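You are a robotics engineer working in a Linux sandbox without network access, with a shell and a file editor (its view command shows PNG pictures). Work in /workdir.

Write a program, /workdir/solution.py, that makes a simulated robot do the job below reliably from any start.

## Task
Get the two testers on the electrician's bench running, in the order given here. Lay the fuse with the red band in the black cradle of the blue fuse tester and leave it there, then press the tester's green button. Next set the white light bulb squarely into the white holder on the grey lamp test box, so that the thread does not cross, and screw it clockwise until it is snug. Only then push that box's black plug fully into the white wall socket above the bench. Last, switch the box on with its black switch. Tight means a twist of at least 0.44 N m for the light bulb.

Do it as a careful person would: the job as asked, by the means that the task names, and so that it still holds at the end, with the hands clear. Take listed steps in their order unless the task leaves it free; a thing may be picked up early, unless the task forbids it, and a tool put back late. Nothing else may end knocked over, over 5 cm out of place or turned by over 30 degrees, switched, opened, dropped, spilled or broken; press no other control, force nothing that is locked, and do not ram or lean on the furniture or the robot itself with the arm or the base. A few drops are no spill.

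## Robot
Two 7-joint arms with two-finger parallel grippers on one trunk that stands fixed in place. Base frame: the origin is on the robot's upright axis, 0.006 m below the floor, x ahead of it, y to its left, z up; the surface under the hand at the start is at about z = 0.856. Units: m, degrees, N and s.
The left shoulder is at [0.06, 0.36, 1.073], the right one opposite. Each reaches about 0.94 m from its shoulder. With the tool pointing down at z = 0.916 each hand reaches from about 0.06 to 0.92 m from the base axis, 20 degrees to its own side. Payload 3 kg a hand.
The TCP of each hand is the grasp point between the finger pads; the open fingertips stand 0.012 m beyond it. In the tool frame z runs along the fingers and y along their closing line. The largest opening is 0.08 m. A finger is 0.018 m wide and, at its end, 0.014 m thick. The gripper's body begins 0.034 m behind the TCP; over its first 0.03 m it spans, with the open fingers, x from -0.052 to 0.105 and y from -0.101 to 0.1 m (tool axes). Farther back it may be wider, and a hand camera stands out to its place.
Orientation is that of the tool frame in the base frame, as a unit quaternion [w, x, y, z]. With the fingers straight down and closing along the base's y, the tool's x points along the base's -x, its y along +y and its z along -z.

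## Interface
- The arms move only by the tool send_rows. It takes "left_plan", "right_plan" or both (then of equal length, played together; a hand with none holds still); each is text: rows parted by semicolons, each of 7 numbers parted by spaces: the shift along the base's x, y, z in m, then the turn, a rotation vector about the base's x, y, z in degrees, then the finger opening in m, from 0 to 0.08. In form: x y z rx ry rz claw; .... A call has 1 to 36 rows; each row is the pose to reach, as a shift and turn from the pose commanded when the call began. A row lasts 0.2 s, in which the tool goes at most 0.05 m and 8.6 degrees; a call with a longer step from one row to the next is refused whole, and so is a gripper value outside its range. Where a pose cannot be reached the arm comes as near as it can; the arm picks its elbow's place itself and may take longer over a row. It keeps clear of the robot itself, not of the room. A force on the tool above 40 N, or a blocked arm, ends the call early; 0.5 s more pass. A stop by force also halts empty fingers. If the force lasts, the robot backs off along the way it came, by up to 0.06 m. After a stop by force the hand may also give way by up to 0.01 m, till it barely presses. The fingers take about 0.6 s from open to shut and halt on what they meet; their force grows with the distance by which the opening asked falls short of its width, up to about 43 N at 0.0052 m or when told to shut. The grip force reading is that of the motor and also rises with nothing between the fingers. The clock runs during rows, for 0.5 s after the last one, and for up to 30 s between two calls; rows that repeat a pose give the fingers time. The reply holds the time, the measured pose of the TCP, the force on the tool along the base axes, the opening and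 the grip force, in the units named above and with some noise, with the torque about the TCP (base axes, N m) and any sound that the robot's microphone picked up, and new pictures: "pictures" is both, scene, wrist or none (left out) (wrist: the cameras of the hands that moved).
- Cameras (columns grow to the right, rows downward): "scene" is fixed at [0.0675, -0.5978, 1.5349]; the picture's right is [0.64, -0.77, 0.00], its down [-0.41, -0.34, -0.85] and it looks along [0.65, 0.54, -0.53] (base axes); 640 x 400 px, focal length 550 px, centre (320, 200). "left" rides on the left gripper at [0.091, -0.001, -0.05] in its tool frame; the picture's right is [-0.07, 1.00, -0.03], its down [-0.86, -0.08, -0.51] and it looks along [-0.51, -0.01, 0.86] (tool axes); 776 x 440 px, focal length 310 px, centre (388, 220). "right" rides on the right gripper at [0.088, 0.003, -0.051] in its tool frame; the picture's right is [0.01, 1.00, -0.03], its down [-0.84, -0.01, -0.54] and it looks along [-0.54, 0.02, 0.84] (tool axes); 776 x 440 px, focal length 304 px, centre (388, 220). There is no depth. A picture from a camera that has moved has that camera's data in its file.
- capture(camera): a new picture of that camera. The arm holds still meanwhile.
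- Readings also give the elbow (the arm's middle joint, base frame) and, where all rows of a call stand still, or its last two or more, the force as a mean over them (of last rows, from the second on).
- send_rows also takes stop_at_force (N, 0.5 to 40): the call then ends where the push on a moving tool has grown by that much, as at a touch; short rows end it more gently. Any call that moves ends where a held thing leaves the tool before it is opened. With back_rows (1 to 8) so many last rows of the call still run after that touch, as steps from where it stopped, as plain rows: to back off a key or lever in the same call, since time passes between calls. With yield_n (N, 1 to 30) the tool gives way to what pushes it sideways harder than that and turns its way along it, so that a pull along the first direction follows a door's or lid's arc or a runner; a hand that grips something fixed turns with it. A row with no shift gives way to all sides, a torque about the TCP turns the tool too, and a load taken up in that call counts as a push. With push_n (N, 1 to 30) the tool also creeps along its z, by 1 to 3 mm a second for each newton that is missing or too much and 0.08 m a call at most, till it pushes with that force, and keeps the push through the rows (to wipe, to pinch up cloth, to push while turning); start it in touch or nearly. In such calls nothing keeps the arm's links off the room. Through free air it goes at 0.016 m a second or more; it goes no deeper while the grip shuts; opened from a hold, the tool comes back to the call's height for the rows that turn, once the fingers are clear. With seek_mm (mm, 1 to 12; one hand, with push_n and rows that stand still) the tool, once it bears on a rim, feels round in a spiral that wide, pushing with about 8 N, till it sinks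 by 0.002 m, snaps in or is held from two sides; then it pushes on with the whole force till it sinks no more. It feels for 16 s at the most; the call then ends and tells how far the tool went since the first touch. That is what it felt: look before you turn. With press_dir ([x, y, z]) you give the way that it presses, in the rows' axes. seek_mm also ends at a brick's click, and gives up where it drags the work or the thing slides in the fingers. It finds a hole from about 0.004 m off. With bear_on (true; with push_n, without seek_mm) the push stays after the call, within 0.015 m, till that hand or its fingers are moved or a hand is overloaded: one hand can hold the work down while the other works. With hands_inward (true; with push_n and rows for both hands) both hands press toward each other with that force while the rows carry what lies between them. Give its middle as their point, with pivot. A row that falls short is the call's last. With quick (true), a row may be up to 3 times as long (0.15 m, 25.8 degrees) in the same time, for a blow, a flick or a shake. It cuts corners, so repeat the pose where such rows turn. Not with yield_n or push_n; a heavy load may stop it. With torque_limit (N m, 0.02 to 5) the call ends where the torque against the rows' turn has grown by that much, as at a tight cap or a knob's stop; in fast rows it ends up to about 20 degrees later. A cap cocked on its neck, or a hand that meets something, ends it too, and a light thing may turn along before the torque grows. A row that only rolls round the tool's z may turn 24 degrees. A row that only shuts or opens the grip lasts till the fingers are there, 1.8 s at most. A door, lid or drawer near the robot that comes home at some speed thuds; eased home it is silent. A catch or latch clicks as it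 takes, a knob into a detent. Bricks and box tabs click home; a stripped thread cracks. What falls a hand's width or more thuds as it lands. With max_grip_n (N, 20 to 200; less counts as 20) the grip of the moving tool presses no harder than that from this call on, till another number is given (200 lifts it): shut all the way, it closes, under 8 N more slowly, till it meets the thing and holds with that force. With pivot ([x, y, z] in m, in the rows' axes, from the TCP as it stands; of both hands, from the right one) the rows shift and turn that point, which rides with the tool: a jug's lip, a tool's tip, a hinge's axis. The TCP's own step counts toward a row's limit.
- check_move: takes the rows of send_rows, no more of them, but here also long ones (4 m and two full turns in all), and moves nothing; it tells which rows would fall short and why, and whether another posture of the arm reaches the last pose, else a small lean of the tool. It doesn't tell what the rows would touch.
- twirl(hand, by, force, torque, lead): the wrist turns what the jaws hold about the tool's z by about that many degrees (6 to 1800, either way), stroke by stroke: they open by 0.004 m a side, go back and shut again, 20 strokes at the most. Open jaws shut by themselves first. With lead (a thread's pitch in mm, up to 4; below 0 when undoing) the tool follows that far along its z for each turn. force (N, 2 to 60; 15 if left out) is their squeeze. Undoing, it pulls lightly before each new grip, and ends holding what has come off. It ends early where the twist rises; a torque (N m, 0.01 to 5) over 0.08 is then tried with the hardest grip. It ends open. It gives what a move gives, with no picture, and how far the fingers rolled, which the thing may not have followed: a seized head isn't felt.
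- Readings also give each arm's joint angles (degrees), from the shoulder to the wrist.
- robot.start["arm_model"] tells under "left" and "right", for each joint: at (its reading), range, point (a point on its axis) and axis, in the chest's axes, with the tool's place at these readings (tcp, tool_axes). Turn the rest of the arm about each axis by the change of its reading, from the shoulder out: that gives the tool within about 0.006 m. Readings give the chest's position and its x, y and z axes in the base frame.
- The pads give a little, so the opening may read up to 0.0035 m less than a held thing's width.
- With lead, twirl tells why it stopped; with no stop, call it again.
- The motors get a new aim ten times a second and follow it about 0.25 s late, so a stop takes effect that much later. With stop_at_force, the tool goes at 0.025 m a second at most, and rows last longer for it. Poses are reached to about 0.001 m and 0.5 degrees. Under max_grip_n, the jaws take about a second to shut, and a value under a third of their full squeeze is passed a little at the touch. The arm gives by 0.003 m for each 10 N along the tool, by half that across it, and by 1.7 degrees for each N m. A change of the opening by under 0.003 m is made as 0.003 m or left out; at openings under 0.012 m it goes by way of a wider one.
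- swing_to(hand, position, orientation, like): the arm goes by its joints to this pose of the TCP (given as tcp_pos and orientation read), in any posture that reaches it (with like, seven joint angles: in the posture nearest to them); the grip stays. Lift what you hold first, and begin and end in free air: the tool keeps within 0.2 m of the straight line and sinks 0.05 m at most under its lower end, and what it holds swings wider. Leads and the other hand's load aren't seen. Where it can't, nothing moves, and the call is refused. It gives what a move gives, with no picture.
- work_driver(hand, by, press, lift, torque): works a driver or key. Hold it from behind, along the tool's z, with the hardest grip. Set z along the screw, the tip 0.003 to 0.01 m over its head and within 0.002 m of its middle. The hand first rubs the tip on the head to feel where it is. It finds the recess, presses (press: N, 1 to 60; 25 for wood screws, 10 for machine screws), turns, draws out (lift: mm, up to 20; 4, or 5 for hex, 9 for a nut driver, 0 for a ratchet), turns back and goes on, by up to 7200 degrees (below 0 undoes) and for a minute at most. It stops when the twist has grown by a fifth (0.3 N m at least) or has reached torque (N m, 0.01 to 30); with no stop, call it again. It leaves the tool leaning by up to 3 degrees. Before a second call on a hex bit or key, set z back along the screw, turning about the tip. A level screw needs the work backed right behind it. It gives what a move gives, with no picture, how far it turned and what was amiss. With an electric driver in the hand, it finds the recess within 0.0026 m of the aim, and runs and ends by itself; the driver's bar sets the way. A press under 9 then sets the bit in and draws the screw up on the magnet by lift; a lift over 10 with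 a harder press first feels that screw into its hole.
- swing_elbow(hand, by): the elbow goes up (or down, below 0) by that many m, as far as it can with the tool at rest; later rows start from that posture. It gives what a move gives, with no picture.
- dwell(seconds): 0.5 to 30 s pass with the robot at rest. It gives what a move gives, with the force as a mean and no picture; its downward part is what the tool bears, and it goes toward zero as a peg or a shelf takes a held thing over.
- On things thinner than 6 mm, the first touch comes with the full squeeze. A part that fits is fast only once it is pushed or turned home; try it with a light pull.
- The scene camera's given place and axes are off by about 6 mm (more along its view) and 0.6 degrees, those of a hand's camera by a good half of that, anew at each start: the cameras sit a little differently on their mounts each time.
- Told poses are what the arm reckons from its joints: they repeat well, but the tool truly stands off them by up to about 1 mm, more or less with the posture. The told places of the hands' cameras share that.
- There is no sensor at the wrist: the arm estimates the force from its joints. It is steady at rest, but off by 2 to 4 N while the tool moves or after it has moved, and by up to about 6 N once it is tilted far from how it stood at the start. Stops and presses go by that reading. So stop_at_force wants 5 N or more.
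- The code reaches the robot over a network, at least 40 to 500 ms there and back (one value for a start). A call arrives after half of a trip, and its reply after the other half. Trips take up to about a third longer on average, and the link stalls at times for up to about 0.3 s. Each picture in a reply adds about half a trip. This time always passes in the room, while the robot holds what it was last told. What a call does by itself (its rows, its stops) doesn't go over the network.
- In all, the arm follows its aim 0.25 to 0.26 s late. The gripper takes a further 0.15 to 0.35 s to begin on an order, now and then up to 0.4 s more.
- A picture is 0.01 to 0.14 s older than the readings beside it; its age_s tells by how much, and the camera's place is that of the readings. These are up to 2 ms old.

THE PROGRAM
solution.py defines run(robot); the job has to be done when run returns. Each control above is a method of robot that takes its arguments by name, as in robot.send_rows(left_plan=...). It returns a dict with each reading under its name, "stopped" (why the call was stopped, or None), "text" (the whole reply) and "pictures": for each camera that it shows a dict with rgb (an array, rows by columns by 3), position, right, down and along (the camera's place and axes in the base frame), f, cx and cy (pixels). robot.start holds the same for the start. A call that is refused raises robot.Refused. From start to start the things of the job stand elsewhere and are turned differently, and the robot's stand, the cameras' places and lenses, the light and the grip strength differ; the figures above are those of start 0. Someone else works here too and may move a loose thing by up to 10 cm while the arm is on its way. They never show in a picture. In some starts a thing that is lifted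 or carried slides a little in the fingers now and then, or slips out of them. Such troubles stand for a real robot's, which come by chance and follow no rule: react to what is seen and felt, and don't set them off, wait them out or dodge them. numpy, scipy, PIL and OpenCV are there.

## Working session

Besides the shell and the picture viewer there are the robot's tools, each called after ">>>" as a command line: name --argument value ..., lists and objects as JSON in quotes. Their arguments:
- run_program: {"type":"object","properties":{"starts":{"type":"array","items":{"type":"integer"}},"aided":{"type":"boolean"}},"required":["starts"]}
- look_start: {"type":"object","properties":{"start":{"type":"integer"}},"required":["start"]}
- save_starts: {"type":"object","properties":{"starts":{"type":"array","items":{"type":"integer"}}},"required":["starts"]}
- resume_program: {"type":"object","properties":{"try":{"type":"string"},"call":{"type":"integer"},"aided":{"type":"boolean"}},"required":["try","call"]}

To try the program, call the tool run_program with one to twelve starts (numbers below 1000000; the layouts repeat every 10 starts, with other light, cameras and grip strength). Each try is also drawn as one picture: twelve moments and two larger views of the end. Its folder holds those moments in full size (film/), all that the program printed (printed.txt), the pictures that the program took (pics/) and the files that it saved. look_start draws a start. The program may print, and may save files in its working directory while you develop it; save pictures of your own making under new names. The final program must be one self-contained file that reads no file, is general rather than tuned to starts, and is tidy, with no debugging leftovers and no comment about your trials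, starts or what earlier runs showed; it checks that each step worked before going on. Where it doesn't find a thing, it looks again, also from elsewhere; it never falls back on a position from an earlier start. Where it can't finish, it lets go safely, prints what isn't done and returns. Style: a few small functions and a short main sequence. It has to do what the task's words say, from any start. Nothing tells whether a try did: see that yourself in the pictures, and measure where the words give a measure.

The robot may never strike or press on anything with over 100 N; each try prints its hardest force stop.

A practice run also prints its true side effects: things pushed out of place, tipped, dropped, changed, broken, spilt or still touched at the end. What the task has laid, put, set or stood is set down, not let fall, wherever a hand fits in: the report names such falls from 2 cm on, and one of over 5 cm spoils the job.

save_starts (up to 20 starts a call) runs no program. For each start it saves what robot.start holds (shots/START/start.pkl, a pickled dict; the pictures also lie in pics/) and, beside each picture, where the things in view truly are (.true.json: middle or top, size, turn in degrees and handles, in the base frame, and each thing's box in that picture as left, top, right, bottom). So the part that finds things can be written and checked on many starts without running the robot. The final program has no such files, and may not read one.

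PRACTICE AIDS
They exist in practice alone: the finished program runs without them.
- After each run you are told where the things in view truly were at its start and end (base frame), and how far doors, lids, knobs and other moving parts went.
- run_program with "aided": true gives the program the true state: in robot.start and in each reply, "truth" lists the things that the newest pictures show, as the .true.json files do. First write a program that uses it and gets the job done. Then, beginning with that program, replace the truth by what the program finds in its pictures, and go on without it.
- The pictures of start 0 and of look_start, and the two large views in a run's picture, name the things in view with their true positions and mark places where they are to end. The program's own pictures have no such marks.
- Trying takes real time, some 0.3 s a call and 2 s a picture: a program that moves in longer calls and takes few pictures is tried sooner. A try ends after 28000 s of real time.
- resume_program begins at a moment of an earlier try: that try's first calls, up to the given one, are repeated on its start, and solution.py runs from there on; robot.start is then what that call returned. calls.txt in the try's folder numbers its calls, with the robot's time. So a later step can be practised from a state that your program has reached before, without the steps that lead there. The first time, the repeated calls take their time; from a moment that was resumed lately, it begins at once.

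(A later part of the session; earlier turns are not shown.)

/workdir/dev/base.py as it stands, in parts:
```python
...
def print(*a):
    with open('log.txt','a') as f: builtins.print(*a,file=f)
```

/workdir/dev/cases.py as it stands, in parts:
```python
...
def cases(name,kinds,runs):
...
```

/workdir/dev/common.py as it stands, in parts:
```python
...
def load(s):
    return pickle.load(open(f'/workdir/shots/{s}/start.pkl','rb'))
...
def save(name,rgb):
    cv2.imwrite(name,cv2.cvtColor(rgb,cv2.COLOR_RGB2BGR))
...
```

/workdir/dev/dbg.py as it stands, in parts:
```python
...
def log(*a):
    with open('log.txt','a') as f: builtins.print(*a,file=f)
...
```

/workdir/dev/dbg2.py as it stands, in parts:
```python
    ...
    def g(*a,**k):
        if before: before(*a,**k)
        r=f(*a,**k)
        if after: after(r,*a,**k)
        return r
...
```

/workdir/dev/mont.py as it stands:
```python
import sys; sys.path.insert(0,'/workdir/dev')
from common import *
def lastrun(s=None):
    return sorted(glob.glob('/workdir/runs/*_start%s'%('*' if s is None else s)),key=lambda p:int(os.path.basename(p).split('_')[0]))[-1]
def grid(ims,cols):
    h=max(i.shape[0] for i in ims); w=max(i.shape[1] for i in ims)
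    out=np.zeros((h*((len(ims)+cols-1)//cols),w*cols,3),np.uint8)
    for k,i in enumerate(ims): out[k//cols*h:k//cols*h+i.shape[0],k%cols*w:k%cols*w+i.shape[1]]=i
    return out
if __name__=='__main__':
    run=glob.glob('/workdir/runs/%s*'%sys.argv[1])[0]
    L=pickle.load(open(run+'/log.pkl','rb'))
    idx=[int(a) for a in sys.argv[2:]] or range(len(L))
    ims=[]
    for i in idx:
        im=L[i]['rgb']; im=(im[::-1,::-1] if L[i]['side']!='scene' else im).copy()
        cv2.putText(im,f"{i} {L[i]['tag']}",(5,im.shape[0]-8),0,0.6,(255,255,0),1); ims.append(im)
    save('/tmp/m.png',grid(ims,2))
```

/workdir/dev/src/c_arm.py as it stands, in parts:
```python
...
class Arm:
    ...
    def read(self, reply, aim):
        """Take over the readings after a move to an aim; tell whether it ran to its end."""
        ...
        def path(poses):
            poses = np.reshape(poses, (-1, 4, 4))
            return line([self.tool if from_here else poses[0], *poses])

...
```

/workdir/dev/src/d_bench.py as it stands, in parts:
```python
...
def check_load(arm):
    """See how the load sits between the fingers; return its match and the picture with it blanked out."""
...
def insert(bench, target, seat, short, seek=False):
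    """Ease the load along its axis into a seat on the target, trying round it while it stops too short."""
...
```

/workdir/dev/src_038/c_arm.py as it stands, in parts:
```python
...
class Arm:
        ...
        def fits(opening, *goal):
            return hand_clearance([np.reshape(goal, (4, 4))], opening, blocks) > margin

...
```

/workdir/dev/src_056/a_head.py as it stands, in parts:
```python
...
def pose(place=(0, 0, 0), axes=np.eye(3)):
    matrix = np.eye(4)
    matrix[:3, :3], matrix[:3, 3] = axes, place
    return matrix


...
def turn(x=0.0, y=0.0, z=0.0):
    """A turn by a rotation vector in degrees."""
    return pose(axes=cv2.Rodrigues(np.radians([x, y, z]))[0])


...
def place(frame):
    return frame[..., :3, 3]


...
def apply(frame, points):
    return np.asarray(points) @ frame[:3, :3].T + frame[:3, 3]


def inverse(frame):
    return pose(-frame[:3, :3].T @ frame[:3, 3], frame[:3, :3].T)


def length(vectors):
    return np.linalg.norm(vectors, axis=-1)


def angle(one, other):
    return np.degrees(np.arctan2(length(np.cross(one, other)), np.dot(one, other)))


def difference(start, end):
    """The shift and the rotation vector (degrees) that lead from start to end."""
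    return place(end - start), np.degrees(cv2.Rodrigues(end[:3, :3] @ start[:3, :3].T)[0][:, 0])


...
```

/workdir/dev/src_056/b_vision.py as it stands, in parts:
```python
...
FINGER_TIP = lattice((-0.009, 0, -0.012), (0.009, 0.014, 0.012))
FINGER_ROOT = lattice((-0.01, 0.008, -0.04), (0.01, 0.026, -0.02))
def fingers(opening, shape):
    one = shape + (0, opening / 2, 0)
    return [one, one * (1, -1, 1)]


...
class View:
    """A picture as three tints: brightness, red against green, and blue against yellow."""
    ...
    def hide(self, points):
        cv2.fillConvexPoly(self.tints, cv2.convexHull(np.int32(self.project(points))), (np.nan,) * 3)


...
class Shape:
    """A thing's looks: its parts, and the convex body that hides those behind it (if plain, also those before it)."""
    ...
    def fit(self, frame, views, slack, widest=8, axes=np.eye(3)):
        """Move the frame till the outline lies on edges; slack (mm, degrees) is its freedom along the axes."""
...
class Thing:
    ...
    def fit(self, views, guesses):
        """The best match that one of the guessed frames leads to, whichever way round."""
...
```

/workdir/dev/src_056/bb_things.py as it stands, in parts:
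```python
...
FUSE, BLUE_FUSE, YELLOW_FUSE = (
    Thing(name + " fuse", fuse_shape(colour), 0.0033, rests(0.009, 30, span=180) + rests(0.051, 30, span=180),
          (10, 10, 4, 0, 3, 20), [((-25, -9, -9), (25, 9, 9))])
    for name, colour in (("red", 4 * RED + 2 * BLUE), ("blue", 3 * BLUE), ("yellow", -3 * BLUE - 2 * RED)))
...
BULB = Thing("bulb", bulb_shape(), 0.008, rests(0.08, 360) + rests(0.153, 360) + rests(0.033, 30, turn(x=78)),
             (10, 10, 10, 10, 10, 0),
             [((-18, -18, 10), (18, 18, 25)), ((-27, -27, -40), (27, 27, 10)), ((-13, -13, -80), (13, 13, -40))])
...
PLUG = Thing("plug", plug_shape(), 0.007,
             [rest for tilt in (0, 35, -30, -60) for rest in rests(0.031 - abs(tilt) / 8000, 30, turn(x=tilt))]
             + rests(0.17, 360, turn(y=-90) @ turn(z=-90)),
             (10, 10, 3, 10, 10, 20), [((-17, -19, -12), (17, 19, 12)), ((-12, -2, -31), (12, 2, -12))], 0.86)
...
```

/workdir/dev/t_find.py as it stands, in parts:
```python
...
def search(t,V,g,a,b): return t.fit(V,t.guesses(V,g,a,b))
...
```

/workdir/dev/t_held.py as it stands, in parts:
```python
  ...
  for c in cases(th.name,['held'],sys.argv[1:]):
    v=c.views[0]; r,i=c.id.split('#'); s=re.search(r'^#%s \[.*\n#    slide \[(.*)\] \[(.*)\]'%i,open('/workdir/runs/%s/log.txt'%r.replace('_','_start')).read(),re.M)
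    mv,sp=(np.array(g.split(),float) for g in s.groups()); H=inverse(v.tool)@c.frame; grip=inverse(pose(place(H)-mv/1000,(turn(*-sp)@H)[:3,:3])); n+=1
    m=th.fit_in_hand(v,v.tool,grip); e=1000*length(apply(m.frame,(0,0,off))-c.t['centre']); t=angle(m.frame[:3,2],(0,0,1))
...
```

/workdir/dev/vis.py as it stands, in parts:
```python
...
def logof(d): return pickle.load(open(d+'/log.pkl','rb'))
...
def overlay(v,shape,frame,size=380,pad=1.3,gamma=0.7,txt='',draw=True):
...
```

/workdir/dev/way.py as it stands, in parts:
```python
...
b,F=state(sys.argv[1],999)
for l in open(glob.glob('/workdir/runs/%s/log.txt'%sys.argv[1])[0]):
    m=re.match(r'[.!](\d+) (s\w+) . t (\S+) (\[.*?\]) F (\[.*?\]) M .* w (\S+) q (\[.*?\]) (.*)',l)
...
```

View /tmp/m.png

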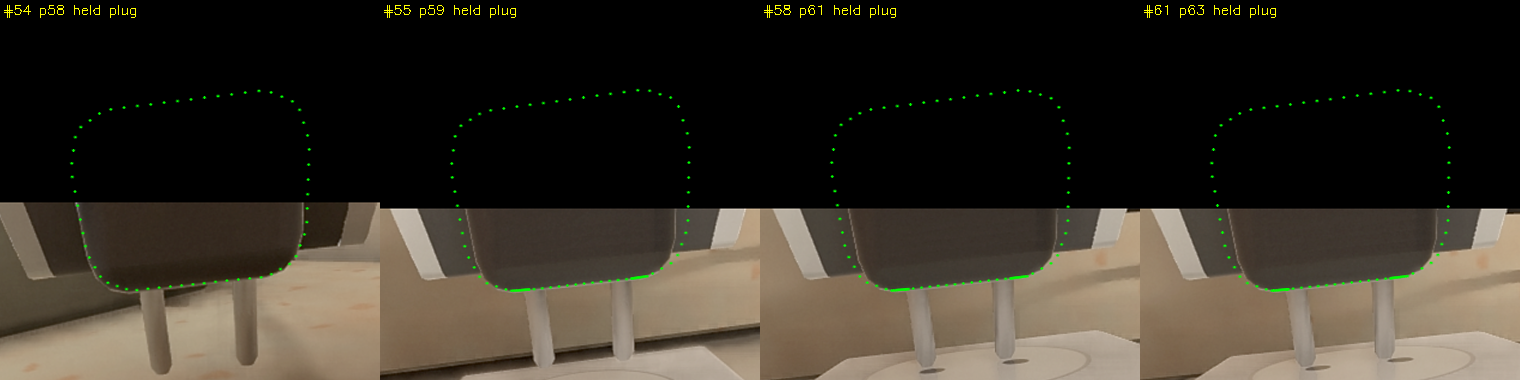

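```bash
cd /workdir && A='## lay_the' W=130 dev/lg 060_start100 '^[!]|FAILED|chose|slide|held|confirm|fit red|^##' | sed '/## press/,$d' | head -24; A='## lay_the' W=130 dev/lg 060_start109 '^[!]|FAILED|chose|slide|held|confirm|fit red|fit fuse|^##' | sed '/## press/,$d' | head -40
```

```text
=== 060_start100
## lay_the_fuse call 22 cpu 20
#7 [43] fit red fuse sup 0.67 ev 101 err [1.6 -1.7 0.3] yaw 0 tilt 2.5 (true 1 0)
#8 [49] fit red fuse sup 0.51 ev 56 err [1.2 -0.8 0.2] yaw 180 tilt 2.0 (true 1 0)
# chose cost 1.5 -96/20/-0.3 -> -173/20/-0.3 gap 12 22 open 0.060
#11 [56] confirm red fuse sup 0.45 ev 21 err [-0.4 -2.1 -0.2] yaw 180 tilt 2.0 (true 1 0)
#12 [60] held red fuse sup 0.46 ev 15 err [-0.3 1.5 3.9] yaw 180 tilt 2.6 (true 0 1)
# slide [2.2 -0. -4.8] [-1.5 2.5 0.2] w 0.0493
# chose cost 0.0 -177/23/-0.4 -> -177/23/-0.4 gap 3 open 0.059
#13 [65] held red fuse sup 0.43 ev 11 err [7.3 0.1 5.2] yaw 97 tilt 0.7 (true -83 2)
# slide [4.5 0.3 -3.5] [-0.1 0.5 -0.6] w 0.0493
#14 [66] held red fuse sup 0.43 ev 11 err [7.3 0.8 5.3] yaw 97 tilt 0.7 (true -83 2)
# slide [-0. 0.3 -0.2] [-0. 0. 0.] w 0.0493
#15 [66] confirm fuse tester sup 0.40 ev 16 err [-1.9 -0.2 -1.1] yaw 6 tilt 0.0 (true -84 None)
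!68 l t 121.6 [0.4404, 0.264, 0.9234] F [0.5, -0.4, 1.0] M [0.0, -0.04, 0.03] w 0.0493 {'force': 6} 
#16 [70] held red fuse sup 0.40 ev 8 err [7.1 0.9 5.2] yaw 96 tilt 0.2 (true -84 3)
# slide [0.1 -0.9 -0.2] [0. -0. -0.] w 0.0493
#17 [70] confirm fuse tester sup 0.31 ev -5 err [0.6 1.4 -1.4] yaw 7 tilt 0.0 (true -84 None)
!72 l t 126.0 [0.4407, 0.265, 0.9231] F [1.2, 0.0, 1.8] M [-0.05, 0.03, -0.01] w 0.0493 {'force': 6} 
#18 [74] held red fuse sup 0.42 ev 10 err [8. 0.8 4.9] yaw 97 tilt 0.4 (true -84 3)
# slide [0.2 0.3 -0.1] [0. -0. 0.] w 0.0493
#19 [74] confirm fuse tester sup 0.31 ev -5 err [0.6 1.1 -1.2] yaw 6 tilt 0.0 (true -84 None)
!76 l t 130.6 [0.4402, 0.2627, 0.9232] F [0.5, -0.5, 5.5] M [-0.19, 0.01, 0.02] w 0.0493 {'force': 6} 
#20 [78] held red fuse sup 0.40 ev 9 err [7.8 0.8 5.3] yaw 96 tilt 0.2 (true -84 3)
=== 060_start109
## lay_the_fuse call 22 cpu 21
#5 [29] fit fuse tester sup 0.67 ev 165 err [1.3 0.9 -0.7] yaw 8 tilt 0.0 (true -83 None)
#6 [35] fit fuse tester sup 0.61 ev 116 err [-0.2 2. 0.5] yaw 7 tilt 0.0 (true -83 None)
#7 [42] fit red fuse sup 0.65 ev 96 err [0.3 -0.1 0.4] yaw 156 tilt 2.1 (true -26 0)
#8 [47] fit red fuse sup 0.66 ev 105 err [-0.1 0.3 0.4] yaw 155 tilt 1.1 (true -26 0)
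# chose cost 0.5 -23/20/-0.3 -> -83/20/-0.3 gap 8 22 open 0.028
#11 [50] confirm red fuse sup 0.73 ev 60 err [0.1 -0. -0.2] yaw 154 tilt 1.1 (true -26 0)
#12 [54] held red fuse sup 0.51 ev 19 err [-1.7 1.1 -1.1] yaw 155 tilt 9.0 (true -26 0)
# slide [2.2 -0.1 -0.1] [0.1 9.1 -0.1] w 0.0156
# chose cost 0.0 -83/29/-0.5 -> -83/29/-0.5 gap 22 open 0.026
#13 [61] held red fuse sup 0.57 ev 27 err [-1.8 9.8 -0.2] yaw 97 tilt 5.7 (true -83 6)
# slide [10.3 -0.1 4.7] [0.4 5.5 0.1] w 0.0152
#14 [62] held red fuse sup 0.52 ev 20 err [-1.5 9.8 -0.2] yaw 97 tilt 5.8 (true -83 6)
# slide [0.1 0.3 0.] [-0. 0. -0.] w 0.0152
#15 [62] confirm fuse tester sup 0.52 ev 51 err [-0.8 5.4 0.3] yaw 7 tilt 0.0 (true -83 None)
!64 l t 113.5 [0.4849, 0.3403, 0.9275] F [1.5, 0.1, 0.6] M [0.16, 0.08, 0.1] w 0.0152 {'force': 6} 
#16 [76] fit red fuse sup 0.73 ev 128 err [0.6 0. 0.5] yaw 98 tilt 11.4 (true -83 13)
#! FAILED the fuse does not lie in the cradle
## lay_the_fuse call 76 cpu 33
#19 [82] fit fuse tester sup 0.53 ev 82 err [0.5 2.1 1.2] yaw 8 tilt 0.0 (true -83 None)
#20 [89] fit red fuse sup 0.74 ev 132 err [0.6 0.3 0.3] yaw 98 tilt 11.3 (true -83 13)
```

```bash
cd /workdir && A='## plug_in' W=140 dev/lg 060_start102 '^[!]|FAILED|chose|route|fit plug|held|^##' | head -36; A='## plug_in' W=160 dev/lg 060_start108 '^[!]|FAILED|chose|route|fit plug|held|^##|confirm' | head -40
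```

```text
=== 060_start102
## plug_in call 142 cpu 43
#28 [150] fit plug sup 0.75 ev 164 err [-0.2 -0.4 -0.2] yaw -141 tilt 0.9 (true -141 1)
# chose cost 0.2 -51/1/0.0 -> -66/0/-0.0 gap 54 27 open 0.050
#30 [157] held plug sup 0.43 ev 9 err [0.1 0. -1.] yaw -141 tilt 0.9 (true -141 1)
# chose cost 0.2 -66/0/0.0 -> -66/0/0.0 gap 27 open 0.046
# chose cost 0.2 -66/0/0.0 -> -66/0/0.0 gap 27 open 0.046
#31 [161] held plug sup 0.46 ev 11 err [0.1 0.9 -0.7] yaw -156 tilt 0.1 (true -156 1)
## set_down call 161 cpu 53
!162 r t 331.6 [0.6583, -0.66, 0.8812] F [0.9, -1.3, 1.5] M [0.21, -0.06, 0.02] w 0.036 {'force': 6} 
#32 [175] fit plug sup 0.75 ev 180 err [0.2 0.6 -0.4] yaw -150 tilt 4.8 (true -151 7)
#33 [184] fit plug sup 0.76 ev 188 err [0.2 0.5 -0.7] yaw -151 tilt 5.6 (true -151 7)
# chose cost 0.0 -62/6/0.1 -> -77/6/0.1 gap 53 20 open 0.050
#35 [191] held plug sup 0.66 ev 13 err [0.3 -1.3 2.3] yaw -151 tilt 7.1 (true -151 7)
# chose cost 0.0 -80/4/0.1 -> -80/4/0.1 gap 19 open 0.046
# chose cost 0.0 -80/4/0.1 -> -80/4/0.1 gap 19 open 0.046
#36 [194] held plug sup 0.66 ev 13 err [-0.1 -1.7 2.] yaw -166 tilt 5.8 (true -166 6)
## set_down call 194 cpu 65
!195 r t 393.8 [0.6512, -0.7152, 0.8798] F [0.2, -0.9, 0.1] M [-0.11, -0.08, -0.05] w 0.036 {'force': 6} 
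#37 [209] fit plug sup 0.74 ev 183 err [0.1 -0.1 -0.5] yaw -164 tilt 2.1 (true -165 2)
#38 [216] fit plug sup 0.74 ev 169 err [0. 0. -0.4] yaw -164 tilt 0.5 (true -165 2)
# chose cost 0.0 -74/0/0.0 -> -74/0/-0.0 gap 54 23 open 0.050
#40 [223] held plug sup 0.45 ev 10 err [0.1 0.3 -0.5] yaw -165 tilt 0.3 (true -164 2)
# chose cost 0.0 -74/0/0.0 -> -74/0/0.0 gap 23 open 0.046
# chose cost 0.0 -74/0/0.0 -> -74/0/0.0 gap 23 open 0.046
#41 [226] held plug sup 0.49 ev 13 err [-0.4 0.8 -0.1] yaw -164 tilt 0.4 (true -164 2)
## set_down call 226 cpu 74
!227 r t 452.1 [0.655, -0.6895, 0.8811] F [0.5, -1.3, 0.8] M [0.08, -0.04, -0.04] w 0.036 {'force': 6} 
#42 [240] fit plug sup 0.75 ev 182 err [0.2 0.1 -0.5] yaw -157 tilt 1.5 (true -157 2)
#43 [249] fit plug sup 0.76 ev 185 err [0.1 0.3 -0.6] yaw -157 tilt 0.7 (true -157 2)
#! FAILED the right hand finds no clear way
## plug_in call 249 cpu 79
#44 [259] fit plug sup 0.74 ev 164 err [0.2 -0. -0.5] yaw -157 tilt 0.6 (true -157 2)
# chose cost 0.0 -67/1/-0.0 -> -82/1/-0.0 gap 54 21 open 0.050
#46 [266] held plug sup 0.41 ev 8 err [0.1 0. -1.4] yaw -157 tilt 0.8 (true -157 2)
# chose cost 0.0 -82/1/-0.0 -> -82/1/-0.0 gap 21 open 0.046
=== 060_start108
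## plug_in call 149 cpu 46
# route 2837 rigour 0.48 8
#28 [162] fit plug sup 0.75 ev 164 err [0.2 -0. 0.6] yaw 112 tilt 1.5 (true 113 1)
# chose cost 5.5 13/42/0.6 -> 5/50/-0.8 gap 7 12 open 0.050
#29 [167] confirm plug sup 0.66 ev 56 err [0.8 -1. -0.7] yaw 113 tilt 1.5 (true 113 1)
#30 [171] held plug sup 0.56 ev 24 err [1.3 0.1 -0.4] yaw 113 tilt 1.7 (true 114 0)
# chose cost 0.0 5/50/-0.8 -> 5/50/-0.8 gap 14 open 0.048
# chose cost 0.0 5/50/-0.8 -> 5/50/-0.8 gap 14 open 0.048
# route 2682 rigour 0.48 9
#31 [183] held plug sup 0.59 ev 27 err [-0.2 0.5 -1.1] yaw -92 tilt 88.5 (true -91 91)
#32 [184] held plug sup 0.58 ev 26 err [-0. -0.2 -0.8] yaw -92 tilt 88.5 (true -91 91)
#33 [184] confirm wall socket sup 0.68 ev 21 err [0.3 -0. -1.2] yaw -4 tilt 0.0 (true -92 90)
!186 r t 423.5 [0.8743, -0.4664, 1.0058] F [-1.8, -0.1, -0.3] M [-0.29, -0.09, 0.09] w 0.0372 {'force': 6} 
!187 r t 430.4 [0.8806, -0.4674, 1.0064] F [-1.8, -0.6, 0.7] M [0.0, 0.06, 0.24] w 0.0371 {'push_n': 12, 'seek_mm': 6} 
#34 [188] held plug sup 0.49 ev 17 err [1. 0.1 -0.5] yaw -93 tilt 89.5 (true -91 92)
!190 r t 441.2 [0.8921, -0.4672, 1.0074] F [-10.4, 3.3, 2.1] M [0.45, 0.51, 0.02] w 0.0367 {'push_n': 30} 
#35 [201] fit plug sup 0.68 ev 141 err [-0.1 0. -0.5] yaw -91 tilt 90.5 (true -90 90)
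#! FAILED the right hand finds no clear way
## plug_in call 201 cpu 67
# route 1862 rigour 0.61 7
#36 [213] fit plug sup 0.67 ev 146 err [-0.1 0.3 0.1] yaw -88 tilt 90.1 (true -90 90)
#37 [223] fit plug sup 0.67 ev 137 err [-0.8 -0.2 0.5] yaw -89 tilt 92.0 (true -90 90)
#! FAILED the right hand finds no clear way
## plug_in call 223 cpu 76
#! FAILED the right arm finds no clear way
## plug_in call 227 cpu 93
# route 3716 rigour 0.33 6
#38 [238] fit plug sup 0.66 ev 144 err [-0.1 0.5 -0.] yaw -87 tilt 90.1 (true -90 90)
# route 2662 rigour 0.48 6
#39 [249] fit plug sup 0.69 ev 146 err [-0.3 -0.2 0.1] yaw -91 tilt 91.2 (true -90 90)
#! FAILED the right hand finds no clear way
## plug_in call 249 cpu 107
#! FAILED the right arm finds no clear way
```

```bash
cd /workdir && cat > dev/fits.py <<'E'
"""python3 dev/fits.py RUN_startN fit.. [RUN_startN fit..] -> /tmp/m.png"""
import sys; sys.path.insert(0,'/workdir/dev')
from vis import *
TH={t.name:t for t in globals().values() if isinstance(t,Thing)}; ims=[]
for a in sys.argv[1:]:
    if 'start' in a: d=sorted(glob.glob('/workdir/runs/%s*'%a))[0]; L=logof(d); F=pickle.load(open(d+'/fits.pkl','rb')); continue
    kind,n,fr,V=F[int(a)]
    for k,c in V:
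        v=View(L[k],c); v.rgb=L[k]['rgb']; ims.append(overlay(v,TH[n].shape,fr,380,1.15 if n in('fuse tester','lamp test box') else 1.5,0.7,f'#{a} p{k} {kind} {n}'))
save('/tmp/m.png',grid(ims,min(4,len(ims))))
E
python3 dev/fits.py 060_start100 11 12 13 15 060_start109 11 12 13 15
```

```text
(no output)
```

View /tmp/m.png

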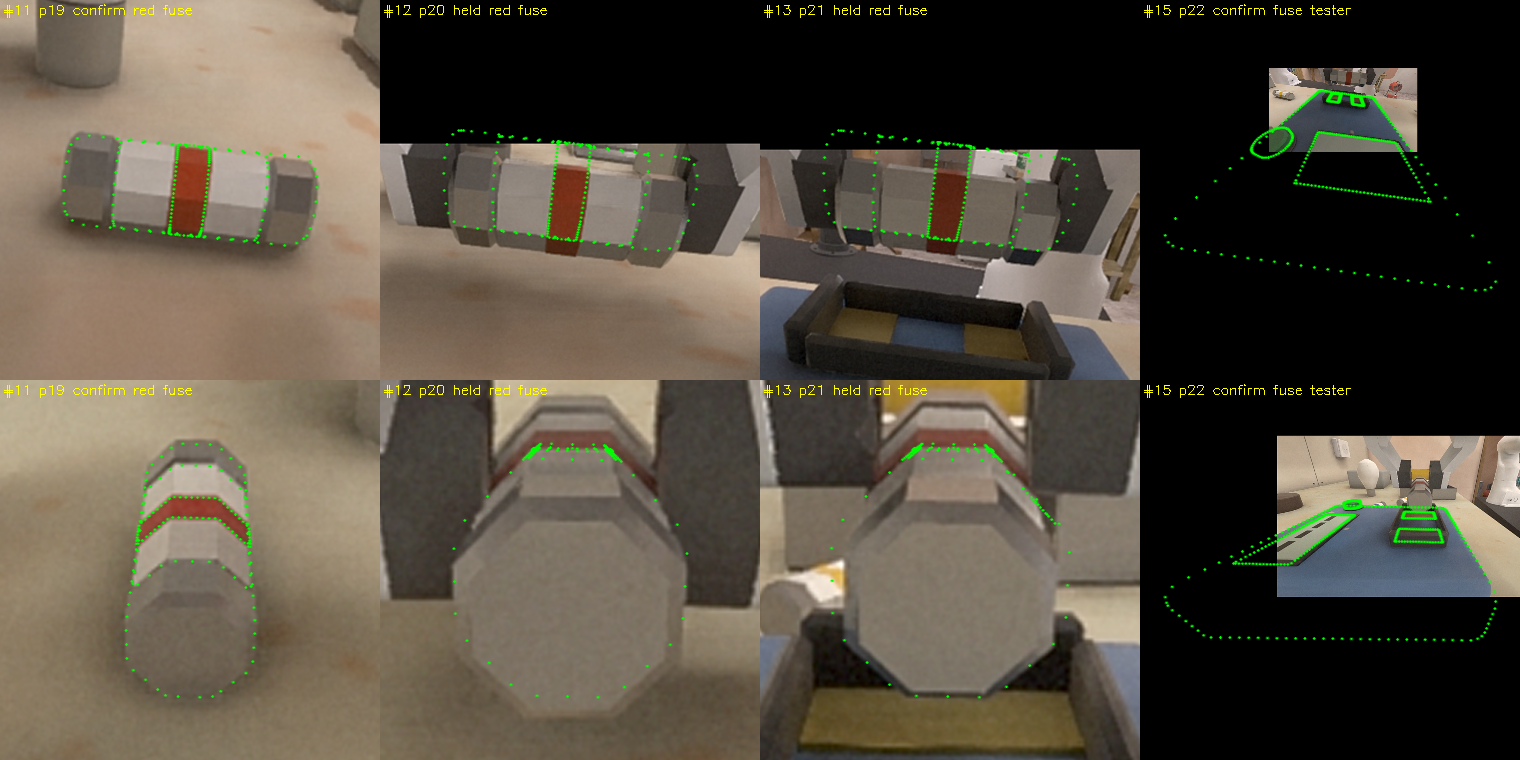

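```bash
cd /workdir && cat > dev/heldset.py <<'E'
"""collect the in-hand pictures of all runs as sequences -> /tmp/held_*.pkl"""
import sys,re; sys.path.insert(0,'/workdir/dev')
from cases import *
out={}
for th in (PLUG,BULB,FUSE):
    seqs=[]; last=None
    for c in cases(th.name,['held'],['02','03','04','05','06','07']):
        v=c.views[0]; r,i=c.id.split('#'); txt=open('/workdir/runs/%s/log.txt'%r.replace('_','_start')).read()
        s=re.search(r'^#%s \[.*\n#    slide \[(.*)\] \[(.*)\]'%i,txt,re.M)
        if not s: continue
        mv,sp=(np.array(g.split(),float) for g in s.groups()); H=inverse(v.tool)@c.frame; prior=pose(place(H)-mv/1000,(turn(*-sp)@H)[:3,:3])
        if last is None or last[0]!=r or length(place(prior-last[1]))>.0003 or length(difference(prior,last[1])[1])>.3: seqs.append(dict(grip=inverse(prior),pics=[]))
        last=r,H
        if len(seqs[-1]['pics'])<4: seqs[-1]['pics'].append(dict(id=c.id,rgb=v.rgb,f=v.focal,cx=v.centre[0]+.5,cy=v.centre[1]+.5,camera=v.camera,tool=v.tool,width=v.width,t=c.t,old=c.frame))
    pickle.dump(seqs,open('/tmp/held_%s.pkl'%th.name[-4:],'wb')); print(th.name,len(seqs),sum(len(s['pics']) for s in seqs))
E
time python3 dev/heldset.py; ls -la /tmp/held_*; python3 - <<'E'
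import pickle
s=pickle.load(open('/tmp/held_fuse.pkl','rb')); print(s[-1]['pics'][0]['t'])
s=pickle.load(open('/tmp/held_plug.pkl','rb')); print(s[-1]['pics'][-1]['t'])
E
free -g; df -h /tmp /workdir
```

```text
plug 134 299
bulb 67 161
red fuse 47 120
-rw-r--r-- 1 agent agent 165058055 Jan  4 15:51 /tmp/held_bulb.pkl
-rw-r--r-- 1 agent agent 123023840 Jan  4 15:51 /tmp/held_fuse.pkl
-rw-r--r-- 1 agent agent 306537447 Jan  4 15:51 /tmp/held_plug.pkl
{'name': 'red fuse', 'centre': [0.395, 0.272, 0.868], 'size': [0.05, 0.018, 0.018], 'yaw': 54.0, 'tilt': 0, 'foot_top_z': [0.859, 0.877]}
{'name': 'lamp test box plug', 'centre': [0.92, -0.328, 1.017], 'size': [0.036, 0.04, 0.043], 'yaw': -98.0, 'tilt': 90, 'foot_top_z': [0.997, 1.038]}
               total        used        free      shared  buff/cache   available
Mem:               3           0           0           0           3           3
Swap:              0           0           0
Filesystem      Size  Used Avail Use% Mounted on
/dev/vda        252G  9.9G   72G  13% /
/dev/vda        252G  9.9G   72G  13% /
real	0m14.863s
user	0m10.039s
sys	0m3.640s
```

```bash
cd /workdir && cat > dev/t_held.py <<'E'
"""python3 dev/t_held.py fuse|plug|bulb [patch.py] : replay the in-hand fits in sequence"""
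import sys,time; sys.path.insert(0,'/workdir/dev')
from cases import *
for _f in 'cd': exec(open(glob.glob('/workdir/dev/src/%s_*'%_f)[0]).read())
TH=dict(plug=(PLUG,-.0095),bulb=(BULB,-.0265),fuse=(FUSE,0))
class A:
    def look(s):
        v=View(s.p,s.p['camera']); v.rgb=s.p['rgb']
        for f in fingers(s.width-0.001,1.1*np.vstack([FINGER_TIP,FINGER_ROOT])): v.hide(apply(s.tool,f))
        return v
def armof(p,load):
    a=A(); a.p,a.tool,a.width,a.load=p,p['tool'],p['width'],load; return a
if __name__=='__main__':
    for f in sys.argv[2:]: exec(open(f).read())
    th,off=TH[sys.argv[1]]; E=[]; t0=time.time()
    for s in pickle.load(open('/tmp/held_%s.pkl'%sys.argv[1],'rb')):
        load=th,s['grip']; out=[]; bad=False
        for p in s['pics']:
            a=armof(p,load); m,_=check_load(a); load=a.load
            e=1000*length(apply(m.frame,(0,0,off))-p['t']['centre']); t=angle(m.frame[:3,2],(0,0,1))-p['t'].get('tilt',0)
            if th is FUSE and p['width']>.03: t=0
            E.append((e,abs(t),m.support)); bad|=e>3.5 or abs(t)>4.5; out.append('%.2f e%.0f t%.0f'%(m.support,e,t))
        if bad: print(s['pics'][0]['id'],'w%.0f'%(1000*p['width']),' | '.join(out),flush=True)
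    E=np.array(E); print(sys.argv[1:],'n',len(E),'e>3.5',(E[:,0]>3.5).sum(),'t>4.5',(E[:,1]>4.5).sum(),'median',np.median(E,0).round(2),'sup p5 %.2f'%np.percentile(E[:,2],5),'%.0fs'%(time.time()-t0))
E
(python3 dev/t_held.py plug > /tmp/o1 & (python3 dev/t_held.py fuse; python3 dev/t_held.py bulb) > /tmp/o2; wait); cat /tmp/o1 /tmp/o2
```

```text
021_1#20 w37 0.75 e6 t-9
021_3#27 w47 0.16 e14 t25
022_1#23 w36 0.57 e3 t-11
022_7#22 w40 0.55 e14 t-2
022_7#34 w42 0.52 e4 t-12 | 0.46 e4 t-12
022_7#38 w37 0.63 e6 t15
026_8#11 w40 0.59 e4 t7 | 0.57 e4 t7
026_8#15 w39 0.56 e3 t5 | 0.53 e3 t5
027_3#17 w49 0.47 e19 t-10 | 0.54 e20 t-8
030_3#0 w36 0.63 e12 t-6
030_3#1 w35 0.66 e15 t-10
030_3#2 w36 0.46 e15 t-21
032_3#0 w36 0.51 e15 t6
035_3#32 w35 0.76 e3 t-1 | 0.59 e3 t4 | 0.55 e3 t1 | 0.70 e8 t8
035_3#52 w36 0.76 e5 t-13
035_3#55 w36 0.74 e5 t-15
038_0#27 w36 0.77 e2 t4 | 0.71 e2 t5
038_3#35 w35 0.65 e3 t-2 | 0.71 e4 t14 | 0.75 e4 t15 | 0.57 e4 t17
038_8#28 w38 0.56 e3 t11 | 0.60 e4 t-3
040_1#20 w37 0.48 e3 t4 | 0.61 e7 t27
040_1#25 w37 0.46 e4 t3
041_8#15 w36 0.60 e1 t3 | 0.62 e1 t-3 | 0.48 e3 t-5 | 0.62 e2 t-5
047_17#30 w42 0.48 e10 t4 | 0.46 e1 t-1
048_17#2 w40 0.48 e3 t-8
053_17#2 w40 0.56 e3 t-13 | 0.58 e4 t15
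054_17#2 w40 0.56 e2 t-11
055_17#2 w40 0.53 e2 t-7
055_17#3 w40 0.57 e3 t-9
056_17#2 w40 0.57 e3 t-10
056_17#3 w40 0.61 e2 t-8
060_100#54 w36 0.51 e1 t0 | 0.79 e8 t7 | 0.78 e8 t7 | 0.80 e8 t7
060_100#81 w36 0.79 e7 t7 | 0.79 e7 t7 | 0.80 e7 t7 | 0.79 e7 t7
060_100#108 w36 0.46 e1 t1 | 0.80 e7 t7 | 0.79 e7 t7 | 0.79 e8 t7
060_100#135 w36 0.77 e5 t6 | 0.74 e15 t6 | 0.74 e14 t6 | 0.74 e15 t7
060_100#162 w36 0.79 e7 t7 | 0.79 e9 t7 | 0.79 e9 t7 | 0.79 e8 t7
060_102#35 w36 0.66 e4 t-0 | 0.66 e3 t-1
060_102#83 w36 0.66 e3 t0 | 0.67 e4 t0
['plug'] n 299 e>3.5 45 t>4.5 53 median [1.34 0.98 0.61] sup p5 0.43 65s
038_3#13 w49 0.48 e9 t0 | 0.48 e10 t0
047_24#13 w16 0.52 e1 t7 | 0.50 e1 t-7 | 0.52 e1 t-7
060_100#12 w49 0.46 e4 t0 | 0.42 e10 t0 | 0.41 e10 t0 | 0.42 e9 t0
060_106#12 w16 0.42 e1 t0 | 0.58 e4 t8 | 0.60 e4 t8 | 0.53 e4 t-7
060_109#12 w15 0.50 e2 t9 | 0.57 e10 t-0 | 0.52 e10 t-0
['fuse'] n 120 e>3.5 11 t>4.5 7 median [1.33 0.67 0.49] sup p5 0.33 23s
020_9#17 w58 0.56 e1 t0 | 0.69 e5 t11 | 0.59 e6 t-5 | 0.57 e6 t-5
027_3#12 w57 0.71 e4 t-1 | 0.57 e2 t0
041_8#8 w57 0.64 e1 t0 | 0.41 e4 t-1 | 0.42 e4 t-1
['bulb'] n 161 e>3.5 6 t>4.5 3 median [1.06 0.26 0.55] sup p5 0.41 47s
```

```bash
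cd /workdir && mkdir -p /tmp/p && cat > /tmp/p/fore.py <<'E'
_outline=Shape.outline
def outline(self,eye,samples):
    s,o=_outline(self,eye,samples); r=s[:,:3]-eye
    s=s.copy(); s[:,15]*=np.minimum(1,K*length(np.cross(r,s[:,3:6]))/length(r)/length(s[:,3:6])); return s,o
Shape.outline=outline; K=1.25
E
cat > dev/th <<'E'
#!/bin/bash
cd /workdir; (python3 dev/t_held.py plug "$@" > /tmp/o1 & (python3 dev/t_held.py fuse "$@"; python3 dev/t_held.py bulb "$@") > /tmp/o2; wait); cat /tmp/o1 /tmp/o2 | grep -E "${G:-.}"
E
chmod +x dev/th; dev/th /tmp/p/fore.py
```

```text
021_1#20 w37 0.72 e1 t-5
021_3#27 w47 0.17 e14 t25
022_1#23 w36 0.70 e1 t-7
022_7#22 w40 0.54 e14 t-2
022_7#34 w42 0.48 e4 t-12 | 0.45 e4 t-12
026_8#11 w40 0.60 e4 t7 | 0.57 e5 t7
027_3#17 w49 0.36 e14 t-14 | 0.30 e14 t-14
030_3#0 w36 0.58 e12 t-6
030_3#1 w35 0.53 e15 t-10
030_3#2 w36 0.38 e16 t-21
032_3#0 w36 0.51 e15 t6
035_3#32 w35 0.74 e3 t-1 | 0.53 e3 t1 | 0.55 e3 t1 | 0.70 e8 t8
035_3#52 w36 0.46 e9 t0
035_3#55 w36 0.59 e5 t-15
038_0#27 w36 0.65 e3 t15 | 0.53 e4 t16
038_3#35 w35 0.65 e3 t-2 | 0.70 e4 t14 | 0.67 e4 t15 | 0.56 e4 t16
038_8#28 w38 0.57 e4 t11 | 0.60 e4 t-3
040_1#20 w37 0.50 e6 t15 | 0.47 e6 t15
040_1#25 w37 0.46 e4 t3
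041_8#15 w36 0.61 e2 t3 | 0.61 e1 t-3 | 0.49 e3 t-5 | 0.51 e3 t-5
042_14#13 w36 0.63 e1 t-1 | 0.68 e3 t1 | 0.54 e13 t18
044_7#30 w45 0.44 e3 t3 | 0.39 e4 t-0
047_17#30 w42 0.42 e9 t4 | 0.49 e1 t-1
053_17#2 w40 0.52 e2 t-6 | 0.57 e1 t7
054_17#2 w40 0.51 e1 t-6
055_17#2 w40 0.53 e2 t-7
055_17#3 w40 0.60 e2 t-8
056_17#2 w40 0.52 e3 t-6
056_17#3 w40 0.62 e2 t-7
056_17#18 w36 0.61 e3 t-0 | 0.61 e3 t1 | 0.63 e4 t1 | 0.63 e3 t1
060_102#35 w36 0.65 e4 t-0 | 0.66 e4 t-1
060_102#83 w36 0.65 e3 t0 | 0.66 e4 t0
060_109#37 w40 0.54 e2 t5 | 0.42 e4 t-0 | 0.48 e4 t-0 | 0.53 e4 t0
['plug', '/tmp/p/fore.py'] n 299 e>3.5 34 t>4.5 34 median [1.25 0.91 0.57] sup p5 0.42 71s
038_3#13 w49 0.47 e9 t0 | 0.47 e9 t0
047_24#13 w16 0.52 e1 t6 | 0.56 e1 t-6 | 0.59 e1 t-6
059_14#13 w15 0.55 e3 t0 | 0.51 e1 t5 | 0.48 e1 t5
060_100#12 w49 0.44 e4 t0 | 0.39 e1 t0 | 0.40 e1 t0 | 0.40 e2 t0
['fuse', '/tmp/p/fore.py'] n 120 e>3.5 3 t>4.5 5 median [1.22 0.68 0.49] sup p5 0.33 26s
027_3#12 w57 0.71 e4 t-1 | 0.57 e2 t0
041_8#8 w57 0.64 e1 t0 | 0.38 e4 t-1 | 0.38 e4 t-1
['bulb', '/tmp/p/fore.py'] n 161 e>3.5 3 t>4.5 0 median [1.03 0.24 0.55] sup p5 0.39 52s
```

```bash
cd /workdir && cat > dev/v_held.py <<'E'
"""python3 dev/v_held.py thing id:k .. [patch.py]"""
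import sys; sys.path.insert(0,'/workdir/dev')
from t_held import *
import t_held
for f in sys.argv[1:]:
    if f.endswith('.py'): exec(open(f).read(),vars(t_held))
ims=[]
for a in sys.argv[1:]:
    if a in TH: th,off=TH[a]; S={s['pics'][0]['id']:s for s in pickle.load(open('/tmp/held_%s.pkl'%a,'rb'))}
    elif ':' in a:
        i,k=a.split(':'); load=th,S[i]['grip']
        for p in S[i]['pics'][:int(k)+1]: r=armof(p,load); m,v=t_held.check_load(r); load=r.load
        e=1000*(apply(m.frame,(0,0,off))-p['t']['centre'])@p['tool'][:3,:3]
        ims.append(overlay(v,getattr(th,'held',None) or th.shape,m.frame,300,1.7,0.6,'%s %s t%.0f'%(a,e.round().astype(int),angle(m.frame[:3,2],(0,0,1))-p['t']['tilt'])))
save('/tmp/m.png',grid(ims,min(5,len(ims))))
E
python3 dev/v_held.py plug '026_8#11:0' '030_3#0:0' '032_3#0:0' '035_3#32:3' '035_3#52:0' '035_3#55:0' '038_0#27:0' '038_3#35:1' '038_8#28:0' '040_1#20:0' '042_14#13:2' '047_17#30:0' '055_17#3:0' fuse '038_3#13:0' '060_100#12:0' /tmp/p/fore.py
```

```text
(no output)
```

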